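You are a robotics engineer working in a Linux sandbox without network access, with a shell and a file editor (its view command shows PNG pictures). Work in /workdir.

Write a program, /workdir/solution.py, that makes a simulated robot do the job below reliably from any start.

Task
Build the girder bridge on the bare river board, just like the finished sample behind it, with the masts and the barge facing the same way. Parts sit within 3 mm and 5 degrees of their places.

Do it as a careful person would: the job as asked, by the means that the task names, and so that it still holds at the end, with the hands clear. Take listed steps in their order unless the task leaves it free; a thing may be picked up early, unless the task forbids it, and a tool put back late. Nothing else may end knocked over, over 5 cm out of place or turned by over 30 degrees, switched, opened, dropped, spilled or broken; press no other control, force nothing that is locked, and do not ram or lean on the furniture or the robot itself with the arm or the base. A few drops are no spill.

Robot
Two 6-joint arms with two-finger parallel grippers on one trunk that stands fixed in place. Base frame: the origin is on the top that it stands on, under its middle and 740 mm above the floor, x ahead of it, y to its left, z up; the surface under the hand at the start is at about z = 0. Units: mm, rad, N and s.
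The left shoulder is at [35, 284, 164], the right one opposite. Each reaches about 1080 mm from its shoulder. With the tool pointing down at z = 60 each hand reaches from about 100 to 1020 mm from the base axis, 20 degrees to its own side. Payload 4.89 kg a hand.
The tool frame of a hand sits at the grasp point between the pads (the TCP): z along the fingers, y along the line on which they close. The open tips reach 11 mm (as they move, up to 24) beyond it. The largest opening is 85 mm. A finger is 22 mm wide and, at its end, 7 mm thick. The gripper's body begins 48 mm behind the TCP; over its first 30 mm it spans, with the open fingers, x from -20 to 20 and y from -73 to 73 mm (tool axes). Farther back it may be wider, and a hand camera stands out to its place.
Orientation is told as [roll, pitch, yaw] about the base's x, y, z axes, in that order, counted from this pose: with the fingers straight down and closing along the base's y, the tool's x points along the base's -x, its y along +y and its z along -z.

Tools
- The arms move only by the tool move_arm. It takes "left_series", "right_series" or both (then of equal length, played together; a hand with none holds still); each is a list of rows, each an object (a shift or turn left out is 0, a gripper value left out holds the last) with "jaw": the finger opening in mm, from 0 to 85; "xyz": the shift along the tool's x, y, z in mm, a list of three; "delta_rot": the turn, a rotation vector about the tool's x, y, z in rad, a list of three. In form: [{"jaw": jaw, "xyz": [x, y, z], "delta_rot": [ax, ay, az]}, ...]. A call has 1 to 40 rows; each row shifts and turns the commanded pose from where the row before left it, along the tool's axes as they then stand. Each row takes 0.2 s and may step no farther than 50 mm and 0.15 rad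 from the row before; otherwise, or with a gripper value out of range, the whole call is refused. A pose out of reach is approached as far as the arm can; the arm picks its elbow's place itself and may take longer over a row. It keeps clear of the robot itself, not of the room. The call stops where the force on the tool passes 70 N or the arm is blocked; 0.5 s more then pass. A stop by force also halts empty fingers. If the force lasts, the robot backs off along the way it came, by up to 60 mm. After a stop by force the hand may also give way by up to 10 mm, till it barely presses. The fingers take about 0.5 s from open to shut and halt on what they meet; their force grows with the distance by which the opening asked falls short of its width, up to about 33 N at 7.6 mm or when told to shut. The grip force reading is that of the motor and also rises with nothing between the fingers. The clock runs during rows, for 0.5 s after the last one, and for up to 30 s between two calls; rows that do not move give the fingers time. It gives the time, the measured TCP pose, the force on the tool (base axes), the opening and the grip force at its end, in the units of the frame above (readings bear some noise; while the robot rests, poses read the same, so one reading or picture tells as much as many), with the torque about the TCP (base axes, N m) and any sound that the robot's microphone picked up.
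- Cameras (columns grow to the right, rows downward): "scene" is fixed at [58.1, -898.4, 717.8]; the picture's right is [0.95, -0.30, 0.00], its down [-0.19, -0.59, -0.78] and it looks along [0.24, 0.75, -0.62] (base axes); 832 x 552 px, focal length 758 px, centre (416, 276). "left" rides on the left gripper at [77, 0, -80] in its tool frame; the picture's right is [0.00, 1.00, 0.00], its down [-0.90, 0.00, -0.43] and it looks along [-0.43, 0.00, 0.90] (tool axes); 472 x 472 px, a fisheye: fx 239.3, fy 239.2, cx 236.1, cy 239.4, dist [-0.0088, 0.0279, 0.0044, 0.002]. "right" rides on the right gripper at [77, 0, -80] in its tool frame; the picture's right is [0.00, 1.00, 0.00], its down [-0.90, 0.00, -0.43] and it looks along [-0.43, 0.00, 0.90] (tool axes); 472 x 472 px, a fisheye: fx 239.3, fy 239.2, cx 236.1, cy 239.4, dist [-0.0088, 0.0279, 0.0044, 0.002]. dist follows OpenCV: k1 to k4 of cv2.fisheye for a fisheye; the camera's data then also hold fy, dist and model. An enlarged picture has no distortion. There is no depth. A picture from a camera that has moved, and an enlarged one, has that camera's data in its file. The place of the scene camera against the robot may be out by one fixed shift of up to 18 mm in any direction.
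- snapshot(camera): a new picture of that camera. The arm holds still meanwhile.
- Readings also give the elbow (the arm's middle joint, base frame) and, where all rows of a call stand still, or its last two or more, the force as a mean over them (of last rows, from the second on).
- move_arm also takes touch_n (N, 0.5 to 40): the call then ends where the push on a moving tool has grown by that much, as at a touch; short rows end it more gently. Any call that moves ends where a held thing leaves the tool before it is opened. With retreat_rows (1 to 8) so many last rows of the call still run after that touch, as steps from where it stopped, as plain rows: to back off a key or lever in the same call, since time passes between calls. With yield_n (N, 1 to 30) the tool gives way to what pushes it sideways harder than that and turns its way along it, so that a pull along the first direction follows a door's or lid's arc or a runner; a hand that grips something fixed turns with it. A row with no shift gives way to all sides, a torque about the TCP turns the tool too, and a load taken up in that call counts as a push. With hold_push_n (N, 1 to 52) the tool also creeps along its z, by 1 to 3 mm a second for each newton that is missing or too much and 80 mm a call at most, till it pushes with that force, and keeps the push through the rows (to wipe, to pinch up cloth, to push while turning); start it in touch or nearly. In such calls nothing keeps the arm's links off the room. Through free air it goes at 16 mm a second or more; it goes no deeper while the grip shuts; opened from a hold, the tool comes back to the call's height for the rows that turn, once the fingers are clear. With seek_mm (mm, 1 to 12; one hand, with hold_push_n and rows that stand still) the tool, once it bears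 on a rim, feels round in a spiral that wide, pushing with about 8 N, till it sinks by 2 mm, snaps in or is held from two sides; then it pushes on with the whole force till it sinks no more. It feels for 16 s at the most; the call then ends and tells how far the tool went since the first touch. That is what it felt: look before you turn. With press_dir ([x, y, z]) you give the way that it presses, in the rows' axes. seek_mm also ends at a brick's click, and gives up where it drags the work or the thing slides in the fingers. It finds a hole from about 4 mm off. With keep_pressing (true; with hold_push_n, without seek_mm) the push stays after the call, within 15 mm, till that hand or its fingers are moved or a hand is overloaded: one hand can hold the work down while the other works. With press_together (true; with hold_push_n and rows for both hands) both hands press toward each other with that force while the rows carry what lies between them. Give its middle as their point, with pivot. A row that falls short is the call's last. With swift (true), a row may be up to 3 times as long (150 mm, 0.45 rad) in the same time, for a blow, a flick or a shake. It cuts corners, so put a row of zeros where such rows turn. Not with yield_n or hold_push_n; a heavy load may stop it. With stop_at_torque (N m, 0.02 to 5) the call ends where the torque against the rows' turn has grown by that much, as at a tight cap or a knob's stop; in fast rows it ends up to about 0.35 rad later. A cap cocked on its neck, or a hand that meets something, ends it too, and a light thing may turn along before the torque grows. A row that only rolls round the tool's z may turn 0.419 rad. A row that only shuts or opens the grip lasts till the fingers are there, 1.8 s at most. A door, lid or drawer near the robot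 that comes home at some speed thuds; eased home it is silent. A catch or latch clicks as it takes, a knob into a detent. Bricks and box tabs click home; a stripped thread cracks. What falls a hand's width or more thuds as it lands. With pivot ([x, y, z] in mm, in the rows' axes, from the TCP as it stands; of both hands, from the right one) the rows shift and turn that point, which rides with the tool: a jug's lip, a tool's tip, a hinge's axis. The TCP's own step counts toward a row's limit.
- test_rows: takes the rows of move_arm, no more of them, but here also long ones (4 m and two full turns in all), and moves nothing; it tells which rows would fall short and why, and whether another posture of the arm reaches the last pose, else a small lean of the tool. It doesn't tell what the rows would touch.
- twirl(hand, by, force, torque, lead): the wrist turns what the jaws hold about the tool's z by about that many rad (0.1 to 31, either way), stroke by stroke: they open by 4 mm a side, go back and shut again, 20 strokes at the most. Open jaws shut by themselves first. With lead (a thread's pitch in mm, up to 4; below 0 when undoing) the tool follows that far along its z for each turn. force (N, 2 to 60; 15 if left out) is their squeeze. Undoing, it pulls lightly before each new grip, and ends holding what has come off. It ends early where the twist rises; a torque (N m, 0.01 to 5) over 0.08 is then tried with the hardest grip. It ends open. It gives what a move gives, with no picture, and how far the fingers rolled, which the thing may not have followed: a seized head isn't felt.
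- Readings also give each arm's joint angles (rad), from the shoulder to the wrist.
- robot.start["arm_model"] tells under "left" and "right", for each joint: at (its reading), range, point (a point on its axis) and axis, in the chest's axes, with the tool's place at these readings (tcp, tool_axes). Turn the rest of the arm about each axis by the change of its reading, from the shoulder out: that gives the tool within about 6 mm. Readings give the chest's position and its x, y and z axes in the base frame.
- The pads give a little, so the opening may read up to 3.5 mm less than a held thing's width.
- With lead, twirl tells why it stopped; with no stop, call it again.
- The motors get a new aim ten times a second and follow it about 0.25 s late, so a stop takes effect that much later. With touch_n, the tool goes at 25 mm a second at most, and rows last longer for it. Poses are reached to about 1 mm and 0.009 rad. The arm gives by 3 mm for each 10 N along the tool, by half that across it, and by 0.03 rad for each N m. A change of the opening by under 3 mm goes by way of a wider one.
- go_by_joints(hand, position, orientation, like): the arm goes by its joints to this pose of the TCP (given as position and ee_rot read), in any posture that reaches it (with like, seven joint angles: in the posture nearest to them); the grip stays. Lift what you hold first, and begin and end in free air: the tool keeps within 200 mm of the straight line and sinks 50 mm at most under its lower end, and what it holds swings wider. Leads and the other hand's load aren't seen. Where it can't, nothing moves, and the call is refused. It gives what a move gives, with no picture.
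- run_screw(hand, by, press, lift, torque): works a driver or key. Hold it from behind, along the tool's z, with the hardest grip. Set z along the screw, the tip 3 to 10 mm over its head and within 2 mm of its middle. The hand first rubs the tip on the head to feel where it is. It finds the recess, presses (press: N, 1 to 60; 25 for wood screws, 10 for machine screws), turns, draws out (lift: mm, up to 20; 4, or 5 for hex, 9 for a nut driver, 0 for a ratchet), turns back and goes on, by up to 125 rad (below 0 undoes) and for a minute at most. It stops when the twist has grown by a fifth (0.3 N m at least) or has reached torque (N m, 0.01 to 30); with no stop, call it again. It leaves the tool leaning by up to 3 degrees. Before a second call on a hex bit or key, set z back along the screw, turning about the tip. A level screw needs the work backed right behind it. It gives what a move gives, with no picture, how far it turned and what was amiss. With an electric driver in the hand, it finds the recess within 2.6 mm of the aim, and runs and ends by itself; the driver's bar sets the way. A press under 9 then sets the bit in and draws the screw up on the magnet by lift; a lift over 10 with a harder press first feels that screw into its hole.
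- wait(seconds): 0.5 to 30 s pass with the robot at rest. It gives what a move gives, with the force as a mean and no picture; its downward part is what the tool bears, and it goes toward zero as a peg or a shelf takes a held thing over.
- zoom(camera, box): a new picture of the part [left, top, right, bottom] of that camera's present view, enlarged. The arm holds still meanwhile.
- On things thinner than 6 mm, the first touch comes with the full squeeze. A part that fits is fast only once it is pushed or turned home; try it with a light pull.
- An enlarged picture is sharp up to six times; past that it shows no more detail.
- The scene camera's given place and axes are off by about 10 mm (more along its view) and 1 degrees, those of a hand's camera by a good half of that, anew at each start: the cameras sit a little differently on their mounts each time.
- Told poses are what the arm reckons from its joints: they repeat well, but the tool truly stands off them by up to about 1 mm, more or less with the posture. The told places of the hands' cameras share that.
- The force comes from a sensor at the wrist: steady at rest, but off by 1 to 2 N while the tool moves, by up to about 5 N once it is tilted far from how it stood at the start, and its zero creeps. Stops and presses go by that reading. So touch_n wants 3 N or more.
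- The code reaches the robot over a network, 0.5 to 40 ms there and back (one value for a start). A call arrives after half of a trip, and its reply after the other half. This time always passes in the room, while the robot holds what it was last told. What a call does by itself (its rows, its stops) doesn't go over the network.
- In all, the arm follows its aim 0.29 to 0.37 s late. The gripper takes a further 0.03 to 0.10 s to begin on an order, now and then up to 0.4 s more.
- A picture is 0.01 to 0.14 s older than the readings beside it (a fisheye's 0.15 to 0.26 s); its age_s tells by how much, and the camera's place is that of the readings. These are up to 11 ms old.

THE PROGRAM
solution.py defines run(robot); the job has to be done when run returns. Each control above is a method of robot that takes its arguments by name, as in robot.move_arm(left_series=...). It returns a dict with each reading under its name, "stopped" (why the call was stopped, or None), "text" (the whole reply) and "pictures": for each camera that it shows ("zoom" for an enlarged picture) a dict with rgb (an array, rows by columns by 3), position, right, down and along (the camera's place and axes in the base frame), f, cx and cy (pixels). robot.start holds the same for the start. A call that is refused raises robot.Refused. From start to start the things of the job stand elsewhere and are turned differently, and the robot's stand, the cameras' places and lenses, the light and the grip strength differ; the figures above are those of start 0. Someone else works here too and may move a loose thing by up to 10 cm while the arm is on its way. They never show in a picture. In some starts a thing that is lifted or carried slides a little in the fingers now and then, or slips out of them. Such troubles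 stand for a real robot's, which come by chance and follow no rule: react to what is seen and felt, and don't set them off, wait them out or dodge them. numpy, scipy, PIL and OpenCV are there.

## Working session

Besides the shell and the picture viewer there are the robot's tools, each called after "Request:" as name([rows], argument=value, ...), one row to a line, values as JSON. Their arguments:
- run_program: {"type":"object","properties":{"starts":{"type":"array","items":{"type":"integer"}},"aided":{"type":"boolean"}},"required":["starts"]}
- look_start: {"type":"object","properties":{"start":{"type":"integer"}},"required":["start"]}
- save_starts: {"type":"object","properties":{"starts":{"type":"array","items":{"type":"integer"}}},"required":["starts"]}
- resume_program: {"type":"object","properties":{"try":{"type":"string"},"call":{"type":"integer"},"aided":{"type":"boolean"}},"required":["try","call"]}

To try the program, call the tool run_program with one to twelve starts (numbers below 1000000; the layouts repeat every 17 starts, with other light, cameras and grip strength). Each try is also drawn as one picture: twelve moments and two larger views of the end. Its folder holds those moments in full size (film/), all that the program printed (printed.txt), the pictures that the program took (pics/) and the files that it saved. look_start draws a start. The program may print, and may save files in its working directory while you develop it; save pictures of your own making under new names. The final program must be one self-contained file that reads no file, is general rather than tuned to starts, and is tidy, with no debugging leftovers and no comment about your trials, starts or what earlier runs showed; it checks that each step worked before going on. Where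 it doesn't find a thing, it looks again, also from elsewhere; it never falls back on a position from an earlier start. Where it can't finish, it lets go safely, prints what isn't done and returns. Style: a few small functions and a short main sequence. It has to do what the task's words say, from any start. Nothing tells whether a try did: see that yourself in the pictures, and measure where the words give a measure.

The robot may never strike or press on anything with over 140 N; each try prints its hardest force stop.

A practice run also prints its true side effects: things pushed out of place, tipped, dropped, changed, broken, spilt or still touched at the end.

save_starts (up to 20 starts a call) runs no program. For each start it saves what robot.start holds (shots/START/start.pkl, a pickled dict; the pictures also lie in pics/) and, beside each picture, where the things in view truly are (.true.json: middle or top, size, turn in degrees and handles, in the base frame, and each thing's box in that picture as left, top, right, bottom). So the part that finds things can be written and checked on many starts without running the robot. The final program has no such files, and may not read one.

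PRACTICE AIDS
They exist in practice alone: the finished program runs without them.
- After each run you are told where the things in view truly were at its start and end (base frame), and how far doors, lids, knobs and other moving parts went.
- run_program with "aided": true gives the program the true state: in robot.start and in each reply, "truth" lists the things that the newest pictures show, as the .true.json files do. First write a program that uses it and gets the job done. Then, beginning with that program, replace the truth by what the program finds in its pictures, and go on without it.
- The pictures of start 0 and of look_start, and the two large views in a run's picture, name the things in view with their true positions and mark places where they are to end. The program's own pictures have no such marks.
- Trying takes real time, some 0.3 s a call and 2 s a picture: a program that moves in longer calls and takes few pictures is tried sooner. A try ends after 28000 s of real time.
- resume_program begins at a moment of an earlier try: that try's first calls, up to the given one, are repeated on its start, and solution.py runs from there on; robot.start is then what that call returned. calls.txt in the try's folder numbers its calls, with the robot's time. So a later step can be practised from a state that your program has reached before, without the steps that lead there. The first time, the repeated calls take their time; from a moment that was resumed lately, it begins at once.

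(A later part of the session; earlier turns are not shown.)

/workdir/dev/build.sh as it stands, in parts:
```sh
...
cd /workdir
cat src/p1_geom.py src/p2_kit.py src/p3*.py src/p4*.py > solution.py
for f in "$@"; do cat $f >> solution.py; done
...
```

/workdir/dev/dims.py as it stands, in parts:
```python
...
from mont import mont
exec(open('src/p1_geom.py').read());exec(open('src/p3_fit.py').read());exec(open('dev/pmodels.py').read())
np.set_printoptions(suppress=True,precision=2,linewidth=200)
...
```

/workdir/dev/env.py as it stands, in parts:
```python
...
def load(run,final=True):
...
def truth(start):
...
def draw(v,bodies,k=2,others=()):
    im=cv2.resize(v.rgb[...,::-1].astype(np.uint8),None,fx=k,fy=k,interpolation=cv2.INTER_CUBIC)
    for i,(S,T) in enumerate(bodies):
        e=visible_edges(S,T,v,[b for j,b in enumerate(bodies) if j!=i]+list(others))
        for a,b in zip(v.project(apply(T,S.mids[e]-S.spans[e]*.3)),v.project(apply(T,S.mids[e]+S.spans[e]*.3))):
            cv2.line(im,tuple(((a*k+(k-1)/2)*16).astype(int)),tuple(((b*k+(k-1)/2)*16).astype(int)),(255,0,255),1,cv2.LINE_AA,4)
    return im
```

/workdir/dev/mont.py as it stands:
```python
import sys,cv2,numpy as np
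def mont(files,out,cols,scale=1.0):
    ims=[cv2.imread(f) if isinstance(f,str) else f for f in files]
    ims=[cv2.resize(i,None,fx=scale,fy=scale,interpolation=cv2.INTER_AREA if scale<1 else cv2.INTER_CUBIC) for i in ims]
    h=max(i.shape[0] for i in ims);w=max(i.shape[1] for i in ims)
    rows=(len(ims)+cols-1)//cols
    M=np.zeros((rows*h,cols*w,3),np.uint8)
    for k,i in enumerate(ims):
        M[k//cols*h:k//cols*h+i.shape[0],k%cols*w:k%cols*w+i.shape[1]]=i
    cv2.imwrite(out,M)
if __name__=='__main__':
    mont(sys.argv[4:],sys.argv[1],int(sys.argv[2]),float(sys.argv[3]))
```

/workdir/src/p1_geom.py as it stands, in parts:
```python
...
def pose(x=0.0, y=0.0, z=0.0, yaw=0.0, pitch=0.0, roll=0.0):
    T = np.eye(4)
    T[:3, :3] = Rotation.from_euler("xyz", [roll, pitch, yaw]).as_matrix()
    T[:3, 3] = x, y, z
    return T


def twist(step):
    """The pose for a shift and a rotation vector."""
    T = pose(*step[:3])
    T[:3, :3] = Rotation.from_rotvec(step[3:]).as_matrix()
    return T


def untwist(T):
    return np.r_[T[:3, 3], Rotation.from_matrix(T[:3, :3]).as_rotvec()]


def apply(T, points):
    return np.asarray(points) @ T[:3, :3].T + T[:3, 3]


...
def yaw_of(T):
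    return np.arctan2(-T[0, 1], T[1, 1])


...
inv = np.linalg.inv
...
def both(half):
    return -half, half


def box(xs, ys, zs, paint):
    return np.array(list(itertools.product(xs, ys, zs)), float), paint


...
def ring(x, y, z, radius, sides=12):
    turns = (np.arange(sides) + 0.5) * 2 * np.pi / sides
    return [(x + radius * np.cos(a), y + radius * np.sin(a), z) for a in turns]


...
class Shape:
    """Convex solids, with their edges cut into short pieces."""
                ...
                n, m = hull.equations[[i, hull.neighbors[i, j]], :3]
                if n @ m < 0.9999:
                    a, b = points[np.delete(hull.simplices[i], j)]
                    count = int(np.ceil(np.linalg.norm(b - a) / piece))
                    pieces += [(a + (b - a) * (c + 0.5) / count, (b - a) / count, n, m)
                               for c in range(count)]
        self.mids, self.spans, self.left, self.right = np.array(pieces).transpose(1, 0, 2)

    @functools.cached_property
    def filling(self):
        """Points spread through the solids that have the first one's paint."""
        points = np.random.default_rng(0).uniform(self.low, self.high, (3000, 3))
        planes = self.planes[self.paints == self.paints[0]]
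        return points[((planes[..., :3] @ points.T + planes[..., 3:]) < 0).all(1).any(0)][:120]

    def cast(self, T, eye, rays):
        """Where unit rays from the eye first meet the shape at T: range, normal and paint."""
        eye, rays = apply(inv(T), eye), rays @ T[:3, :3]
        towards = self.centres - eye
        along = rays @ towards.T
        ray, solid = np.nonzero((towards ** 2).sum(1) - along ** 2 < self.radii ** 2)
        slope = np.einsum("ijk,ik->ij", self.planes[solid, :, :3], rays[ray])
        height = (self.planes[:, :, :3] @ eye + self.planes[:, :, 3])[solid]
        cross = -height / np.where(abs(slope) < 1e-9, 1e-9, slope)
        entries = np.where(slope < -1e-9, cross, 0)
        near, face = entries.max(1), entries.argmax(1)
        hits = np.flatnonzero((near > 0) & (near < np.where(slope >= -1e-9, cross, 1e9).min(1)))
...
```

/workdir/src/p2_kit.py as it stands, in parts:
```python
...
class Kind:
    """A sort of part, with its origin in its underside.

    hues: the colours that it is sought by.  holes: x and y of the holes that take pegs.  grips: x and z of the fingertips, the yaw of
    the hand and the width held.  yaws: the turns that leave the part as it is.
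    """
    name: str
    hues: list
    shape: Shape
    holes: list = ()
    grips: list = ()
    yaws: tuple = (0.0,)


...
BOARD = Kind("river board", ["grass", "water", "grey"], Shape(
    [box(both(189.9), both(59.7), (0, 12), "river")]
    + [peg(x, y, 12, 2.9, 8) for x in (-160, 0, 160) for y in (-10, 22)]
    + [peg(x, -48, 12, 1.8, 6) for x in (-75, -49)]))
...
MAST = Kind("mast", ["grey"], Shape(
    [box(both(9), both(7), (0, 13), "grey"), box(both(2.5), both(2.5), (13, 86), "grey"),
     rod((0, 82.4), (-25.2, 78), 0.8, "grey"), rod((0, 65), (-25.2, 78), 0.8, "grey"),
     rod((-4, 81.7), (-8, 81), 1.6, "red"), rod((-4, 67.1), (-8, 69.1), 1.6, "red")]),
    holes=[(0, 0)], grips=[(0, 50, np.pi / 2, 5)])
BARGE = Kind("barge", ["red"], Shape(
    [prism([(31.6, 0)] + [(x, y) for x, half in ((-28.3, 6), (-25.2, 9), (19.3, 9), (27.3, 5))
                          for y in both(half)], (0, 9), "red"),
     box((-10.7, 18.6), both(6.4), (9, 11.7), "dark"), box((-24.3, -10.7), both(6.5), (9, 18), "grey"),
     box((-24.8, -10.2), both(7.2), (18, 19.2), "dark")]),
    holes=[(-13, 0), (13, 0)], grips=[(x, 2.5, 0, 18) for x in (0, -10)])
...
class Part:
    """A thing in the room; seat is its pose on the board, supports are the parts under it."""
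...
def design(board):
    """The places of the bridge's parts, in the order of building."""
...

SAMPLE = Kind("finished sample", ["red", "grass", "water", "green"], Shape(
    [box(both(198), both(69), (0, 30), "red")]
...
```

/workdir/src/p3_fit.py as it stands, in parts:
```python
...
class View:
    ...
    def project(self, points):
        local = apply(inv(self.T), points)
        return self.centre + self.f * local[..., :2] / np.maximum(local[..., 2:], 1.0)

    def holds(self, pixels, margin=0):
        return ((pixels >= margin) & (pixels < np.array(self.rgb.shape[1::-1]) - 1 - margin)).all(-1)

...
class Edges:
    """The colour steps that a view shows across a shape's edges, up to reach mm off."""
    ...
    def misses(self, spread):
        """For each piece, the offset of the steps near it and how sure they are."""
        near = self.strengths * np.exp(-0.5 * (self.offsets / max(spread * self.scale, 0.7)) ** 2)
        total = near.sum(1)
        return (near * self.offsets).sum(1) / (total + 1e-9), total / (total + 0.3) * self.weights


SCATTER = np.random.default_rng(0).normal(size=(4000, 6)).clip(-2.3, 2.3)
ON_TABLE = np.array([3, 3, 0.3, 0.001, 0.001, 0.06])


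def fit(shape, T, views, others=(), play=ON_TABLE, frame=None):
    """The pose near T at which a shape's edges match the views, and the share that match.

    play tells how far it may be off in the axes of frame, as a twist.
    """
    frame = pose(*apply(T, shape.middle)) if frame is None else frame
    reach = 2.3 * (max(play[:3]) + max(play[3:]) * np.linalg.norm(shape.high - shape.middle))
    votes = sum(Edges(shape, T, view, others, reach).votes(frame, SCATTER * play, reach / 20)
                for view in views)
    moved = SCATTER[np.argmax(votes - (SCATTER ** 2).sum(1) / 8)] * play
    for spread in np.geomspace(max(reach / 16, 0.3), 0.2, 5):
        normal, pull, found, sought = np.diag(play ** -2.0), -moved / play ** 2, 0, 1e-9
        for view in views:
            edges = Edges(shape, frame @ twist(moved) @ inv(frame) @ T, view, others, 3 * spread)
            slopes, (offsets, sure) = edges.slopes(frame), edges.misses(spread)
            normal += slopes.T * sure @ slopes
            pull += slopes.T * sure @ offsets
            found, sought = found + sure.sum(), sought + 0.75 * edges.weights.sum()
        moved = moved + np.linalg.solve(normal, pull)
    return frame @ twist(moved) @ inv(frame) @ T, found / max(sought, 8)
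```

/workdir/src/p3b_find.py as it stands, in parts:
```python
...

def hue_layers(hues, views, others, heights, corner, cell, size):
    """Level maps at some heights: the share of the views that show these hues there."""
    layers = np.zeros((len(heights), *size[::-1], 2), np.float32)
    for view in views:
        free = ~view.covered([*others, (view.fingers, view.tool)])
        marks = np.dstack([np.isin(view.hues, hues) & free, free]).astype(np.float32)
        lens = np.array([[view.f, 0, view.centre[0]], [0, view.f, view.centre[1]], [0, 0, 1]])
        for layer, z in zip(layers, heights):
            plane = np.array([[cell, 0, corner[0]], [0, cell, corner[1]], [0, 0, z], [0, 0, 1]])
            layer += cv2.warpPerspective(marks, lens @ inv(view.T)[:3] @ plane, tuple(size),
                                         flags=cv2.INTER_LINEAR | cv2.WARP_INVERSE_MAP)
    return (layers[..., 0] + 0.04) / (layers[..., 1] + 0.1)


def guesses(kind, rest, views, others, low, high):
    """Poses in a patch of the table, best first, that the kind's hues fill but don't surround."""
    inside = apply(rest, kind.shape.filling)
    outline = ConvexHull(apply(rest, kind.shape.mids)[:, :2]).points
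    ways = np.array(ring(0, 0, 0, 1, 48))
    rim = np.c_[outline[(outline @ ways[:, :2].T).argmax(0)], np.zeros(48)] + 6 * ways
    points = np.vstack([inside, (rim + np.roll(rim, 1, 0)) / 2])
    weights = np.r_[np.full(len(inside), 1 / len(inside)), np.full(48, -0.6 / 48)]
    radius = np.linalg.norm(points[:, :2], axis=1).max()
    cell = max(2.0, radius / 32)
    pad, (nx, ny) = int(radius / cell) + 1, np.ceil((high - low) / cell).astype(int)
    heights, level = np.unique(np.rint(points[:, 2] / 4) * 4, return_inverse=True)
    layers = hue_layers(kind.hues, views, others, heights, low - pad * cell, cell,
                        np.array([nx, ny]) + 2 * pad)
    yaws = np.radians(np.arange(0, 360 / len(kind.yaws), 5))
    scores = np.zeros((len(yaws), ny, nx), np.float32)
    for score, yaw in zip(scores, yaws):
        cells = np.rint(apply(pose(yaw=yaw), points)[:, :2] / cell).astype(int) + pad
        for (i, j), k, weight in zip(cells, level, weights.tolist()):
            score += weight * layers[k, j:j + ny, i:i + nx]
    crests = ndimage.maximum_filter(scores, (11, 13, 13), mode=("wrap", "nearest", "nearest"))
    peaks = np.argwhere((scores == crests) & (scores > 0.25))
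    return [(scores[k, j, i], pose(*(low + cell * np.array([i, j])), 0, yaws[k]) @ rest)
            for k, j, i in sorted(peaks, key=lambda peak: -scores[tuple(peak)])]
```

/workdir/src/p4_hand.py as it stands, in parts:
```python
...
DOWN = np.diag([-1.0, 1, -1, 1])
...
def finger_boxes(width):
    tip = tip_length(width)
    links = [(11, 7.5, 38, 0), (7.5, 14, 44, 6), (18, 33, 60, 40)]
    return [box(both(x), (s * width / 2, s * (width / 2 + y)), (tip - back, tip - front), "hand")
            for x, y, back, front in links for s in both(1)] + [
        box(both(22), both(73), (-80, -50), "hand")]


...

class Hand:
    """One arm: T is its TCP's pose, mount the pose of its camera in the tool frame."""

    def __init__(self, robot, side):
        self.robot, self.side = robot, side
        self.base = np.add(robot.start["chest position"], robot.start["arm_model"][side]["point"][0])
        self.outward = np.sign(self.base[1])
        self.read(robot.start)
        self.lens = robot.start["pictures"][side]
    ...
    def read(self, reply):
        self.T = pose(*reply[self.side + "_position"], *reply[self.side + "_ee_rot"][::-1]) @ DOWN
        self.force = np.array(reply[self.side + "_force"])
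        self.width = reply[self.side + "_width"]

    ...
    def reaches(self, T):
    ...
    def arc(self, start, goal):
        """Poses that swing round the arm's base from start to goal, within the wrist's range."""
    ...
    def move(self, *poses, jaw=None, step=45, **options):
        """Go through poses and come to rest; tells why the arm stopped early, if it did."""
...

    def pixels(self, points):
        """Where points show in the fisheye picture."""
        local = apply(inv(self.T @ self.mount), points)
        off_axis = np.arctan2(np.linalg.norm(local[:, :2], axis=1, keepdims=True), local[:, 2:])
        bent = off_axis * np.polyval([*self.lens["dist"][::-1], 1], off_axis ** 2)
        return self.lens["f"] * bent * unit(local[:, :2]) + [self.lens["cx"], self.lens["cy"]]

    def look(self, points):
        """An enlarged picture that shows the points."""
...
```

```bash
cd /workdir; python - <<'E'
import re
s=open('src/p2_kit.py').read()
s=s.replace('''    hues: the colours that it is sought by.  holes: x and y''','''    holes: x and y''').replace('''    hues: list
''','')
s=re.sub(r'Kind\(("[a-z ]+"), \[[^\]]*\], Shape\(',r'Kind(\1, Shape(',s)
s=s.replace('''    [box(both(189.9), both(59.7), (0, 12), "river")]
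''','''    [box((132 * s, 187 * s), both(57), (9, 10), "grass") for s in both(1)]
    + [box(both(189.9), both(59.7), (0, 12), "river")]
''')
s=s[:s.index('SAMPLE = ')]+'''def assembly(name, bodies):
    """Several (shape, pose) pairs as one thing."""
    return Kind(name, Shape([(apply(T, points), paint)
                             for shape, T in bodies for points, paint in shape.solids]))


ON_PLINTH = pose(z=30)
SAMPLE = assembly("finished sample", [
    (BOARD.shape, ON_PLINTH), (Shape([box(both(198), both(69), (0, 30), "red")]), pose()),
    *[(part.kind.shape, ON_PLINTH @ part.seat) for part in design(Part(BOARD, seat=pose()))
      if part.kind not in (BARGE, MAST)]])

'''
open('src/p2_kit.py','w').write(s)
s=open('src/p1_geom.py').read()
s=s.replace('''        points = np.random.default_rng(0).uniform(self.low, self.high, (3000, 3))
        planes = self.planes[self.paints == self.paints[0]]
''','''        corners = np.vstack([points for points, paint in self.solids if paint == self.paints[0]])
        points = np.random.default_rng(0).uniform(corners.min(0), corners.max(0), (3000, 3))
        planes = self.planes[self.paints == self.paints[0]]
''')
open('src/p1_geom.py','w').write(s)
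s=open('src/p3b_find.py').read()
s=s.replace('hue_layers(hues,','hue_layers(hue,').replace('show these hues','show a hue').replace('np.isin(view.hues, hues) & free','(view.hues == hue) & free').replace('hue_layers(kind.hues,','hue_layers(kind.shape.paints[0],').replace("kind's hues fill but don't","kind's hue fills but doesn't")
s=s.rstrip('\n')+'''


def find(kind, views, others, centre, reach, count=1):
    """Up to count poses of things of a kind within reach of a centre, each with its match."""
    low, high = np.subtract(centre[:2], reach), np.add(centre[:2], reach)
    found = []
    for score, T in guesses(kind, pose(), views, others, low, high)[:6 + 4 * count]:
        T, match = fit(kind.shape, T, views, others, leeway(kind.shape, 2.5))
        found.append((match, score, T))
    return sorted(found, key=lambda f: -f[0])

'''
open('src/p3b_find.py','w').write(s)
s=open('src/p3_fit.py').read()
s=s.replace('''ON_TABLE = np.array([3, 3, 0.3, 0.001, 0.001, 0.06])
''','''

def leeway(shape, slack):
    """The play of a thing that rests on something level and may be off by slack mm."""
    return np.array([slack, slack, 0.7, 0.001, 0.001, slack / max(shape.high[:2] - shape.middle[:2])])
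''').replace("def fit(shape, T, views, others=(), play=ON_TABLE, frame=None):","def fit(shape, T, views, others, play, frame=None):")
s=s.replace('''    reach = 2.3 * (max''','''    views = [view for view in views if view.holds(view.project(apply(T, shape.mids))).any()]
    reach = 2.3 * (max''')
s=s.rstrip('\n')+'''


def calibrate(hand, T, views):
    """Correct a camera's mount until its views of the board agree; gives the board's pose."""
    play = np.array([10, 10, 1, 0.002, 0.002, 0.05, 5, 5, 5, 0.02, 0.02, 0.02])
    moved = np.zeros(12)
    for spread in np.geomspace(10, 0.3, 16):
        normal, pull = np.diag(play ** -2.0), -moved / play ** 2
        for view in views:
            edges = Edges(BOARD.shape, T, view, [], 3 * spread)
            slopes = np.c_[edges.slopes(T), -edges.slopes(view.T)]
            offsets, sure = edges.misses(spread)
            sure /= max(spread * edges.scale, 1) ** 2
            normal += slopes.T * sure @ slopes
            pull += slopes.T * sure @ offsets
        step = np.linalg.solve(normal, pull)
        moved += step
        T, hand.mount = T @ twist(step[:6]), hand.mount @ twist(step[6:])
    return T

'''
open('src/p3_fit.py','w').write(s)
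s=open('src/p4_hand.py').read()
s=s.replace('''class Hand:''','''@functools.cache
def hull(width):
    """Points all through the gripper and its camera, and round the wrist."""
    body = [box(both(38), both(73), (-130, -70), "hand"), box((-57, 105), both(15), (-130, -85), "hand")]
    grids = [np.meshgrid(*[np.linspace(a, b, int((b - a) / 8) + 2)
                           for a, b in zip(corners.min(0), corners.max(0))])
             for corners, _ in finger_boxes(width) + body]
    return np.vstack([np.reshape(grid, (3, -1)).T for grid in grids] + [ring(0, 0, -242, 75)])


class Hand:''')
s=s.replace('''    def pixels(self''','''    def facing(self, point, distance, yaw, pitch=0.0):
        """The pose from which the camera looks straight at a point."""
        camera = pose(*point, yaw, pitch) @ DOWN
        camera[:3, :3] = camera[:3, :3] @ self.mount[:3, :3]
        return camera @ pose(z=-distance) @ inv(self.mount)

    def pixels(self''')
open('src/p4_hand.py','w').write(s)
E
cat > dev/rec2.py <<'E'

def run(robot):
    hands = [Hand(robot, s) for s in ('left', 'right')]
    def go(h, goal):
        z = max(h.T[2, 3], goal[2, 3], 230)
        up = h.T.copy(); up[2, 3] = z; over = goal.copy(); over[2, 3] = z
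        way = h.arc(up, over)
        for T in way: T[0, 3] = min(T[0, 3], 450)
        s = h.move(up, *way, over, goal)
        if s: print(h.side, s, h.T[:3, 3], h.reaches(goal))
    def park(h):
        go(h, pose(*h.base[:2], 400, h.outward * 2.4) @ pose(400, 0, 0, h.outward * 0.35) @ DOWN)
    def cal(h, B):
        aim = min((apply(B, (x, 0, 0)) for x in (-120, -60, 0, 60, 120)), key=lambda p: abs(np.linalg.norm(p - h.base) - 560))
        views = []
        for d, yaw, pitch in ((260, -1.5, 0), (300, -0.7, -0.25), (200, 0, 0), (330, 0, 0.4), (300, 0.7, -0.25), (260, 1.5, 0)):
            T = h.facing(aim, d, yaw, pitch)
            if h.reaches(T):
                go(h, T); views.append(h.look(apply(B, BOARD.shape.mids * 1.1)))
        m = h.mount
        B = calibrate(h, B, views)
        print(h.side, len(views), untwist(inv(m) @ h.mount) * [1, 1, 1, 57.3, 57.3, 57.3], B[:3, 3], [fit(BOARD.shape, B @ pose(yaw=a), views, [], leeway(BOARD.shape, 1))[1].round(2) for a in (0, np.pi)])
        return B
    def sample(h, B):
        for dy in (-110, 110):
            aim = B[:3, 3] + (335, dy, 60)
            T = h.facing(aim, 330, 0, -0.2)
            if h.reaches(T):
                go(h, T); h.look(aim + box(both(60), both(130), (-60, 110), '')[0])
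    park(hands[1])
    views = []
    for h in hands:
        for y in h.outward * np.array([750, 450, 150]):
            go(h, pose(400, y, 400) @ DOWN)
            for x in (240, 480):
                views.append(h.look(box((x - 190, x + 190), (y - 195, y + 195), (0,), '')[0]))
        if h is hands[0]: park(h)
    G = guesses(BOARD, pose(), views, [], np.array([100, -900]), np.array([700, 900]))
    print([(round(float(s), 2), T[:2, 3].round().tolist()) for s, T in G[:4]])
    B = cal(hands[1], G[0][1]); sample(hands[1], B); park(hands[1]); cal(hands[0], B)
E
dev/build.sh dev/rec2.py dev/hooks.py; cat > /tmp/t3.py <<'E'
exec(open('/workdir/dev/env.py').read())
for run in sys.argv[1:]:
    V,hs=load(run);V=V[:12];P=truth(int(run.split('start')[1]))
    for kind in (BOARD,SAMPLE):
        t=time.time();G=guesses(kind,pose(),V,[],np.array([100,-900]),np.array([750,600]));print(kind.name,len(G),time.time()-t)
        for sc,T in G[:5]: print('%.2f'%sc,T[:2,3],np.degrees(yaw_of(T)).round())
E
python /tmp/t3.py 008_start0 008_start6
```

```text
697 solution.py
river board 34 1.041487216949463
0.85 [266.6  -54.19] -90.0
0.83 [266.6  -54.19] 90.0
0.63 [ 433.2  -214.38] -0.0
0.62 [ 426.79 -188.75] 180.0
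0.61 [433.2 106. ] -0.0
finished sample 86 0.19333291053771973
0.91 [268.48 -44.12] -90.0
0.91 [268.48 -44.12] 90.0
0.63 [ 416.74 -212.6 ] -0.0
0.61 [ 410.01 -192.38] 180.0
0.61 [416.74  97.41] -0.0
river board 26 1.0072274208068848
0.94 [ 337.08 -496.32] 90.0
0.94 [ 337.08 -496.32] -90.0
0.62 [ 490.87 -355.35] -0.0
0.61 [ 490.87 -656.51] -0.0
0.61 [ 484.46 -336.13] 180.0
finished sample 88 0.18416190147399902
0.86 [ 335.87 -502.38] -90.0
0.85 [ 335.87 -502.38] 90.0
0.61 [ 470.66 -664.13] -0.0
0.61 [ 470.66 -354.12] -0.0
0.59 [ 470.66 -643.91] 180.0
```

Request:
run_program(starts=[19,23,24,25,27,31])

```text
start 19: the program ran to its end; ended at 147 s after 53 calls; force stops 0; side effects: none; picture: runs/009_start19/film.png
truly, at the start (base frame, mm): stone pier middle [165.0, 41.0, 26.0], turned 128.0 degrees; red barge middle [482.0, -189.0, 10.0], turned -67.0 degrees; stone abutment middle [464.0, -27.0, 31.0], turned -6.0 degrees; track deck middle [525.0, -328.0, 9.0], turned -34.0 degrees; green top brace middle [118.0, -176.0, 5.0], turned 54.0 degrees; catenary mast middle [551.0, 108.0, 43.0], turned -78.0 degrees; green side girder middle [308.0, -290.0, 35.0], turned -105.0 degrees; green side girder middle [385.0, -317.0, 35.0], turned -72.0 degrees; stone abutment middle [448.0, 79.0, 31.0], turned -143.0 degrees; track deck middle [587.0, 282.0, 9.0], turned -17.0 degrees; green top brace middle [405.0, 452.0, 5.0], turned -87.0 degrees; catenary mast middle [437.0, 272.0, 43.0], turned -137.0 degrees; green side girder middle [183.0, 301.0, 35.0], turned -130.0 degrees; green side girder middle [304.0, 294.0, 35.0], turned 94.0 degrees; river board middle [329.0, 0.0, 10.0], turned -90.0 degrees
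truly, at the end (base frame, mm): stone pier middle [165.0, 41.0, 26.0], turned 128.0 degrees; red barge middle [482.0, -189.0, 10.0], turned -67.0 degrees; stone abutment middle [464.0, -27.0, 31.0], turned -6.0 degrees; track deck middle [525.0, -328.0, 9.0], turned -34.0 degrees; green top brace middle [118.0, -176.0, 5.0], turned 54.0 degrees; catenary mast middle [551.0, 108.0, 43.0], turned -78.0 degrees; green side girder middle [308.0, -290.0, 35.0], turned -105.0 degrees; green side girder middle [385.0, -317.0, 35.0], turned -72.0 degrees; stone abutment middle [448.0, 79.0, 31.0], turned -143.0 degrees; track deck middle [587.0, 282.0, 9.0], turned -17.0 degrees; green top brace middle [405.0, 452.0, 5.0], turned -87.0 degrees; catenary mast middle [437.0, 272.0, 43.0], turned -137.0 degrees; green side girder middle [183.0, 301.0, 35.0], turned -130.0 degrees; green side girder middle [304.0, 294.0, 35.0], turned 94.0 degrees; river board middle [329.0, 0.0, 10.0], turned -90.0 degrees
[(0.95, [331.0, -3.0]), (0.94, [331.0, -3.0]), (0.62, [491.0, -144.0]), (0.61, [497.0, -163.0])]
right 6 [ 2.   -2.53 -2.    0.15 -0.06 -0.05] [328.8    0.38  -0.69] [np.float64(0.85), np.float64(0.94)]
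left 6 [ 0.2   2.86 -0.73  0.09  0.09 -0.02] [329.02   0.17  -0.32] [np.float64(0.86), np.float64(0.96)]

start 23: the program ran to its end; ended at 125 s after 46 calls; force stops 0; side effects: none; picture: runs/009_start23/film.png
truly, at the start (base frame, mm): stone pier middle [507.0, -169.0, 26.0], turned -13.0 degrees; red barge middle [483.0, -679.0, 10.0], turned -156.0 degrees; stone abutment middle [141.0, -899.0, 31.0], turned 25.0 degrees; track deck middle [173.0, -722.0, 9.0], turned 76.0 degrees; green top brace middle [596.0, -836.0, 5.0], turned -70.0 degrees; catenary mast middle [557.0, -434.0, 43.0], turned 178.0 degrees; green side girder middle [288.0, -804.0, 35.0], turned -102.0 degrees; green side girder middle [413.0, -826.0, 35.0], turned 76.0 degrees; stone abutment middle [172.0, -210.0, 31.0], turned 103.0 degrees; track deck middle [471.0, -433.0, 9.0], turned -76.0 degrees; green top brace middle [470.0, -76.0, 5.0], turned -4.0 degrees; catenary mast middle [477.0, -300.0, 43.0], turned -142.0 degrees; green side girder middle [250.0, -206.0, 35.0], turned 100.0 degrees; green side girder middle [396.0, -198.0, 35.0], turned 77.0 degrees; black headlamp middle [456.0, 27.0, 10.0], turned 160.0 degrees; grey cab roof middle [480.0, 105.0, 14.0], turned -95.0 degrees
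truly, at the end (base frame, mm): stone pier middle [507.0, -169.0, 26.0], turned -13.0 degrees; red barge middle [483.0, -679.0, 10.0], turned -156.0 degrees; stone abutment middle [141.0, -899.0, 31.0], turned 25.0 degrees; track deck middle [173.0, -722.0, 9.0], turned 76.0 degrees; green top brace middle [596.0, -836.0, 5.0], turned -70.0 degrees; catenary mast middle [557.0, -434.0, 43.0], turned 178.0 degrees; green side girder middle [288.0, -804.0, 35.0], turned -102.0 degrees; green side girder middle [413.0, -826.0, 35.0], turned 76.0 degrees; stone abutment middle [172.0, -210.0, 31.0], turned 103.0 degrees; track deck middle [471.0, -433.0, 9.0], turned -76.0 degrees; green top brace middle [470.0, -76.0, 5.0], turned -4.0 degrees; catenary mast middle [477.0, -300.0, 43.0], turned -142.0 degrees; green side girder middle [250.0, -206.0, 35.0], turned 100.0 degrees; green side girder middle [396.0, -198.0, 35.0], turned 77.0 degrees; river board middle [329.0, -500.0, 10.0], turned -90.0 degrees
[(0.97, [331.0, -503.0]), (0.97, [331.0, -503.0]), (0.63, [497.0, -663.0]), (0.63, [504.0, -355.0])]
right 5 [ 2.18 -0.58  5.4   0.29 -0.2   0.21] [ 329.26 -500.49   -0.42] [np.float64(0.97), np.float64(0.84)]
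left 4 [-1.78 -3.48  7.18 -0.16 -0.16 -0.21] [ 330.1  -500.72    0.26] [np.float64(0.95), np.float64(0.86)]

start 24: the program ran to its end; ended at 144 s after 53 calls; force stops 0; side effects: none; picture: runs/009_start24/film.png
truly, at the start (base frame, mm): stone pier middle [464.0, 335.0, 26.0], turned 47.0 degrees; red barge middle [456.0, -59.0, 10.0], turned -91.0 degrees; stone abutment middle [373.0, -214.0, 31.0], turned 1.0 degrees; track deck middle [345.0, -71.0, 9.0], turned -83.0 degrees; green top brace middle [462.0, -322.0, 5.0], turned 65.0 degrees; catenary mast middle [355.0, 229.0, 43.0], turned -8.0 degrees; green side girder middle [159.0, -269.0, 35.0], turned -73.0 degrees; green side girder middle [274.0, -286.0, 35.0], turned 74.0 degrees; stone abutment middle [371.0, 330.0, 31.0], turned -53.0 degrees; track deck middle [377.0, 100.0, 9.0], turned -94.0 degrees; green top brace middle [401.0, 492.0, 5.0], turned 145.0 degrees; catenary mast middle [403.0, 207.0, 43.0], turned -98.0 degrees; green side girder middle [79.0, 259.0, 35.0], turned -35.0 degrees; green side girder middle [232.0, 337.0, 35.0], turned 101.0 degrees; black headlamp middle [356.0, 577.0, 10.0], turned 160.0 degrees; black headlamp middle [296.0, 585.0, 10.0], turned -160.0 degrees
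truly, at the end (base frame, mm): stone pier middle [464.0, 335.0, 26.0], turned 47.0 degrees; red barge middle [456.0, -59.0, 10.0], turned -91.0 degrees; stone abutment middle [373.0, -214.0, 31.0], turned 1.0 degrees; track deck middle [345.0, -71.0, 9.0], turned -83.0 degrees; green top brace middle [462.0, -322.0, 5.0], turned 65.0 degrees; catenary mast middle [355.0, 229.0, 43.0], turned -8.0 degrees; green side girder middle [159.0, -269.0, 35.0], turned -73.0 degrees; green side girder middle [274.0, -286.0, 35.0], turned 74.0 degrees; stone abutment middle [371.0, 330.0, 31.0], turned -53.0 degrees; track deck middle [377.0, 100.0, 9.0], turned -94.0 degrees; green top brace middle [401.0, 492.0, 5.0], turned 145.0 degrees; catenary mast middle [403.0, 207.0, 43.0], turned -98.0 degrees; green side girder middle [79.0, 259.0, 35.0], turned -35.0 degrees; green side girder middle [232.0, 337.0, 35.0], turned 101.0 degrees; river board middle [229.0, 50.0, 10.0], turned -90.0 degrees
truly, parts that move: door turns from 0 (shut) to 100 (open) degrees: 0 at the start, 0 to 0 on the way, 0 at the end
[(0.92, [222.0, 55.0]), (0.91, [222.0, 55.0]), (0.59, [376.0, -118.0]), (0.59, [388.0, 202.0])]
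right 6 [-0.42  4.88 -8.16 -0.36  0.51  0.21] [228.45  51.23   0.03] [np.float64(0.78), np.float64(0.84)]
left 6 [-1.49  0.01  8.7   0.1   0.08  1.01] [230.81  49.42   1.12] [np.float64(0.8), np.float64(0.86)]

start 25: the program ran to its end; ended at 144 s after 53 calls; force stops 0; side effects: none; picture: runs/009_start25/film.png
truly, at the start (base frame, mm): stone pier middle [555.0, 4.0, 26.0], turned -162.0 degrees; red barge middle [538.0, -91.0, 10.0], turned -74.0 degrees; stone abutment middle [478.0, -377.0, 31.0], turned -142.0 degrees; track deck middle [467.0, -176.0, 9.0], turned -93.0 degrees; green top brace middle [115.0, -236.0, 5.0], turned 32.0 degrees; catenary mast middle [477.0, 53.0, 43.0], turned -84.0 degrees; green side girder middle [276.0, -323.0, 35.0], turned -89.0 degrees; green side girder middle [328.0, -326.0, 35.0], turned 92.0 degrees; stone abutment middle [618.0, 261.0, 31.0], turned 5.0 degrees; track deck middle [464.0, 256.0, 9.0], turned 93.0 degrees; green top brace middle [582.0, 384.0, 5.0], turned 125.0 degrees; catenary mast middle [543.0, 85.0, 43.0], turned 118.0 degrees; green side girder middle [280.0, 297.0, 35.0], turned -105.0 degrees; green side girder middle [362.0, 318.0, 35.0], turned 105.0 degrees; river board middle [329.0, 0.0, 10.0], turned -90.0 degrees
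truly, at the end (base frame, mm): stone pier middle [555.0, 4.0, 26.0], turned -162.0 degrees; red barge middle [538.0, -91.0, 10.0], turned -74.0 degrees; stone abutment middle [478.0, -377.0, 31.0], turned -142.0 degrees; track deck middle [467.0, -176.0, 9.0], turned -93.0 degrees; green top brace middle [115.0, -236.0, 5.0], turned 32.0 degrees; catenary mast middle [477.0, 53.0, 43.0], turned -84.0 degrees; green side girder middle [276.0, -323.0, 35.0], turned -89.0 degrees; green side girder middle [328.0, -326.0, 35.0], turned 92.0 degrees; stone abutment middle [618.0, 261.0, 31.0], turned 5.0 degrees; track deck middle [464.0, 256.0, 9.0], turned 93.0 degrees; green top brace middle [582.0, 384.0, 5.0], turned 125.0 degrees; catenary mast middle [543.0, 85.0, 43.0], turned 118.0 degrees; green side girder middle [280.0, 297.0, 35.0], turned -105.0 degrees; green side girder middle [362.0, 318.0, 35.0], turned 105.0 degrees; river board middle [329.0, 0.0, 10.0], turned -90.0 degrees
[(0.93, [337.0, -3.0]), (0.93, [337.0, -3.0]), (0.63, [504.0, 157.0]), (0.62, [497.0, 170.0])]
right 6 [-0.15 -7.62  2.8  -0.07  0.29 -2.  ] [333.9   -2.99  -1.1 ] [np.float64(0.72), np.float64(0.75)]
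left 6 [-1.11  4.12 -0.46  0.74 -0.31  3.05] [336.99   2.56  -0.44] [np.float64(0.56), np.float64(0.6)]

start 27: the program ran to its end; ended at 142 s after 53 calls; force stops 0; side effects: none; picture: runs/009_start27/film.png
truly, at the start (base frame, mm): stone pier middle [189.0, 90.0, 26.0], turned 92.0 degrees; red barge middle [508.0, 3.0, 10.0], turned -98.0 degrees; stone abutment middle [485.0, -202.0, 31.0], turned -73.0 degrees; track deck middle [441.0, -70.0, 9.0], turned -96.0 degrees; green top brace middle [477.0, -342.0, 5.0], turned 152.0 degrees; catenary mast middle [441.0, 155.0, 43.0], turned -57.0 degrees; green side girder middle [240.0, -242.0, 35.0], turned -127.0 degrees; green side girder middle [336.0, -186.0, 35.0], turned 86.0 degrees; stone abutment middle [167.0, 160.0, 31.0], turned -130.0 degrees; track deck middle [546.0, 408.0, 9.0], turned 24.0 degrees; green top brace middle [314.0, 506.0, 5.0], turned 87.0 degrees; catenary mast middle [438.0, 209.0, 43.0], turned 70.0 degrees; green side girder middle [189.0, 376.0, 35.0], turned -120.0 degrees; green side girder middle [401.0, 384.0, 35.0], turned 77.0 degrees; black headlamp middle [456.0, 627.0, 10.0], turned 160.0 degrees; black headlamp middle [396.0, 635.0, 10.0], turned -160.0 degrees
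truly, at the end (base frame, mm): stone pier middle [189.0, 90.0, 26.0], turned 92.0 degrees; red barge middle [508.0, 3.0, 10.0], turned -98.0 degrees; stone abutment middle [485.0, -202.0, 31.0], turned -73.0 degrees; track deck middle [441.0, -70.0, 9.0], turned -96.0 degrees; green top brace middle [477.0, -342.0, 5.0], turned 152.0 degrees; catenary mast middle [441.0, 155.0, 43.0], turned -57.0 degrees; green side girder middle [240.0, -242.0, 35.0], turned -127.0 degrees; green side girder middle [336.0, -186.0, 35.0], turned 86.0 degrees; stone abutment middle [167.0, 160.0, 31.0], turned -130.0 degrees; track deck middle [546.0, 408.0, 9.0], turned 24.0 degrees; green top brace middle [314.0, 506.0, 5.0], turned 87.0 degrees; catenary mast middle [438.0, 209.0, 43.0], turned 70.0 degrees; green side girder middle [189.0, 376.0, 35.0], turned -120.0 degrees; green side girder middle [401.0, 384.0, 35.0], turned 77.0 degrees; river board middle [329.0, 100.0, 10.0], turned -90.0 degrees
truly, parts that move: door turns from 0 (shut) to 100 (open) degrees: 0 at the start, 0 to 0 on the way, 0 at the end
[(0.91, [324.0, 106.0]), (0.91, [324.0, 106.0]), (0.61, [497.0, 253.0]), (0.61, [491.0, -54.0])]
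right 6 [-5.26 -0.4  -9.77 -0.42  0.01 -0.05] [328.87 100.37   0.12] [np.float64(0.85), np.float64(0.94)]
left 6 [-3.74 -1.12  8.65 -0.02  0.01  1.97] [331.99  98.96  -0.21] [np.float64(0.78), np.float64(0.82)]

start 31: the program ran to its end; ended at 147 s after 53 calls; force stops 0; side effects: none; picture: runs/009_start31/film.png
truly, at the start (base frame, mm): stone pier middle [350.0, 149.0, 26.0], turned -7.0 degrees; red barge middle [442.0, -151.0, 10.0], turned -27.0 degrees; stone abutment middle [367.0, -57.0, 31.0], turned 64.0 degrees; track deck middle [449.0, -256.0, 9.0], turned -18.0 degrees; green top brace middle [309.0, -458.0, 5.0], turned 90.0 degrees; catenary mast middle [372.0, 29.0, 43.0], turned -84.0 degrees; green side girder middle [181.0, -310.0, 35.0], turned -84.0 degrees; green side girder middle [266.0, -308.0, 35.0], turned 63.0 degrees; stone abutment middle [253.0, 449.0, 31.0], turned 134.0 degrees; track deck middle [416.0, 267.0, 9.0], turned 4.0 degrees; green top brace middle [373.0, 384.0, 5.0], turned -121.0 degrees; catenary mast middle [411.0, 122.0, 43.0], turned -12.0 degrees; green side girder middle [98.0, 238.0, 35.0], turned -111.0 degrees; green side girder middle [280.0, 309.0, 35.0], turned 91.0 degrees
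truly, at the end (base frame, mm): stone pier middle [350.0, 149.0, 26.0], turned -7.0 degrees; red barge middle [442.0, -151.0, 10.0], turned -27.0 degrees; stone abutment middle [367.0, -57.0, 31.0], turned 64.0 degrees; track deck middle [449.0, -256.0, 9.0], turned -18.0 degrees; green top brace middle [309.0, -458.0, 5.0], turned 90.0 degrees; catenary mast middle [372.0, 29.0, 43.0], turned -84.0 degrees; green side girder middle [181.0, -310.0, 35.0], turned -84.0 degrees; green side girder middle [266.0, -308.0, 35.0], turned 63.0 degrees; stone abutment middle [253.0, 449.0, 31.0], turned 134.0 degrees; track deck middle [416.0, 267.0, 9.0], turned 4.0 degrees; green top brace middle [373.0, 384.0, 5.0], turned -121.0 degrees; catenary mast middle [411.0, 122.0, 43.0], turned -12.0 degrees; green side girder middle [98.0, 238.0, 35.0], turned -111.0 degrees; green side girder middle [280.0, 309.0, 35.0], turned 91.0 degrees; river board middle [229.0, 0.0, 10.0], turned -90.0 degrees
[(0.92, [235.0, -3.0]), (0.91, [228.0, -3.0]), (0.64, [388.0, -163.0]), (0.63, [388.0, 144.0])]
right 6 [ 1.07 -0.95 -2.   -0.12  0.26  0.13] [228.65  -0.06  -0.35] [np.float64(0.94), np.float64(0.85)]
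left 6 [ -1.21  -3.41 -15.94  -0.22   0.38   0.39] [229.05   0.09   0.46] [np.float64(0.93), np.float64(0.84)]
```

```bash
cd /workdir; cat > /tmp/t4.py <<'E'
exec(open('/workdir/dev/env.py').read())
V,hs=load('009_start25');P=truth(25);B=[p for p in P if p.kind is BOARD][0]
for h in hs.values(): h.mount=h.first
print([v.who for v in V])
mont([draw(v,[(BOARD.shape,B.T)],1) for v in V if v.who=='cal']+[draw(v,[(SAMPLE.shape,B.T@pose(0,335))],1) for v in V if v.who=='sample'],'/tmp/m.png',5,.8)
E
python /tmp/t4.py
```

```text
['run', 'run', 'run', 'run', 'run', 'run', 'run', 'run', 'run', 'run', 'run', 'run', 'cal', 'cal', 'cal', 'cal', 'cal', 'cal', 'sample', 'sample', 'cal', 'cal', 'cal', 'cal', 'cal', 'cal']
```

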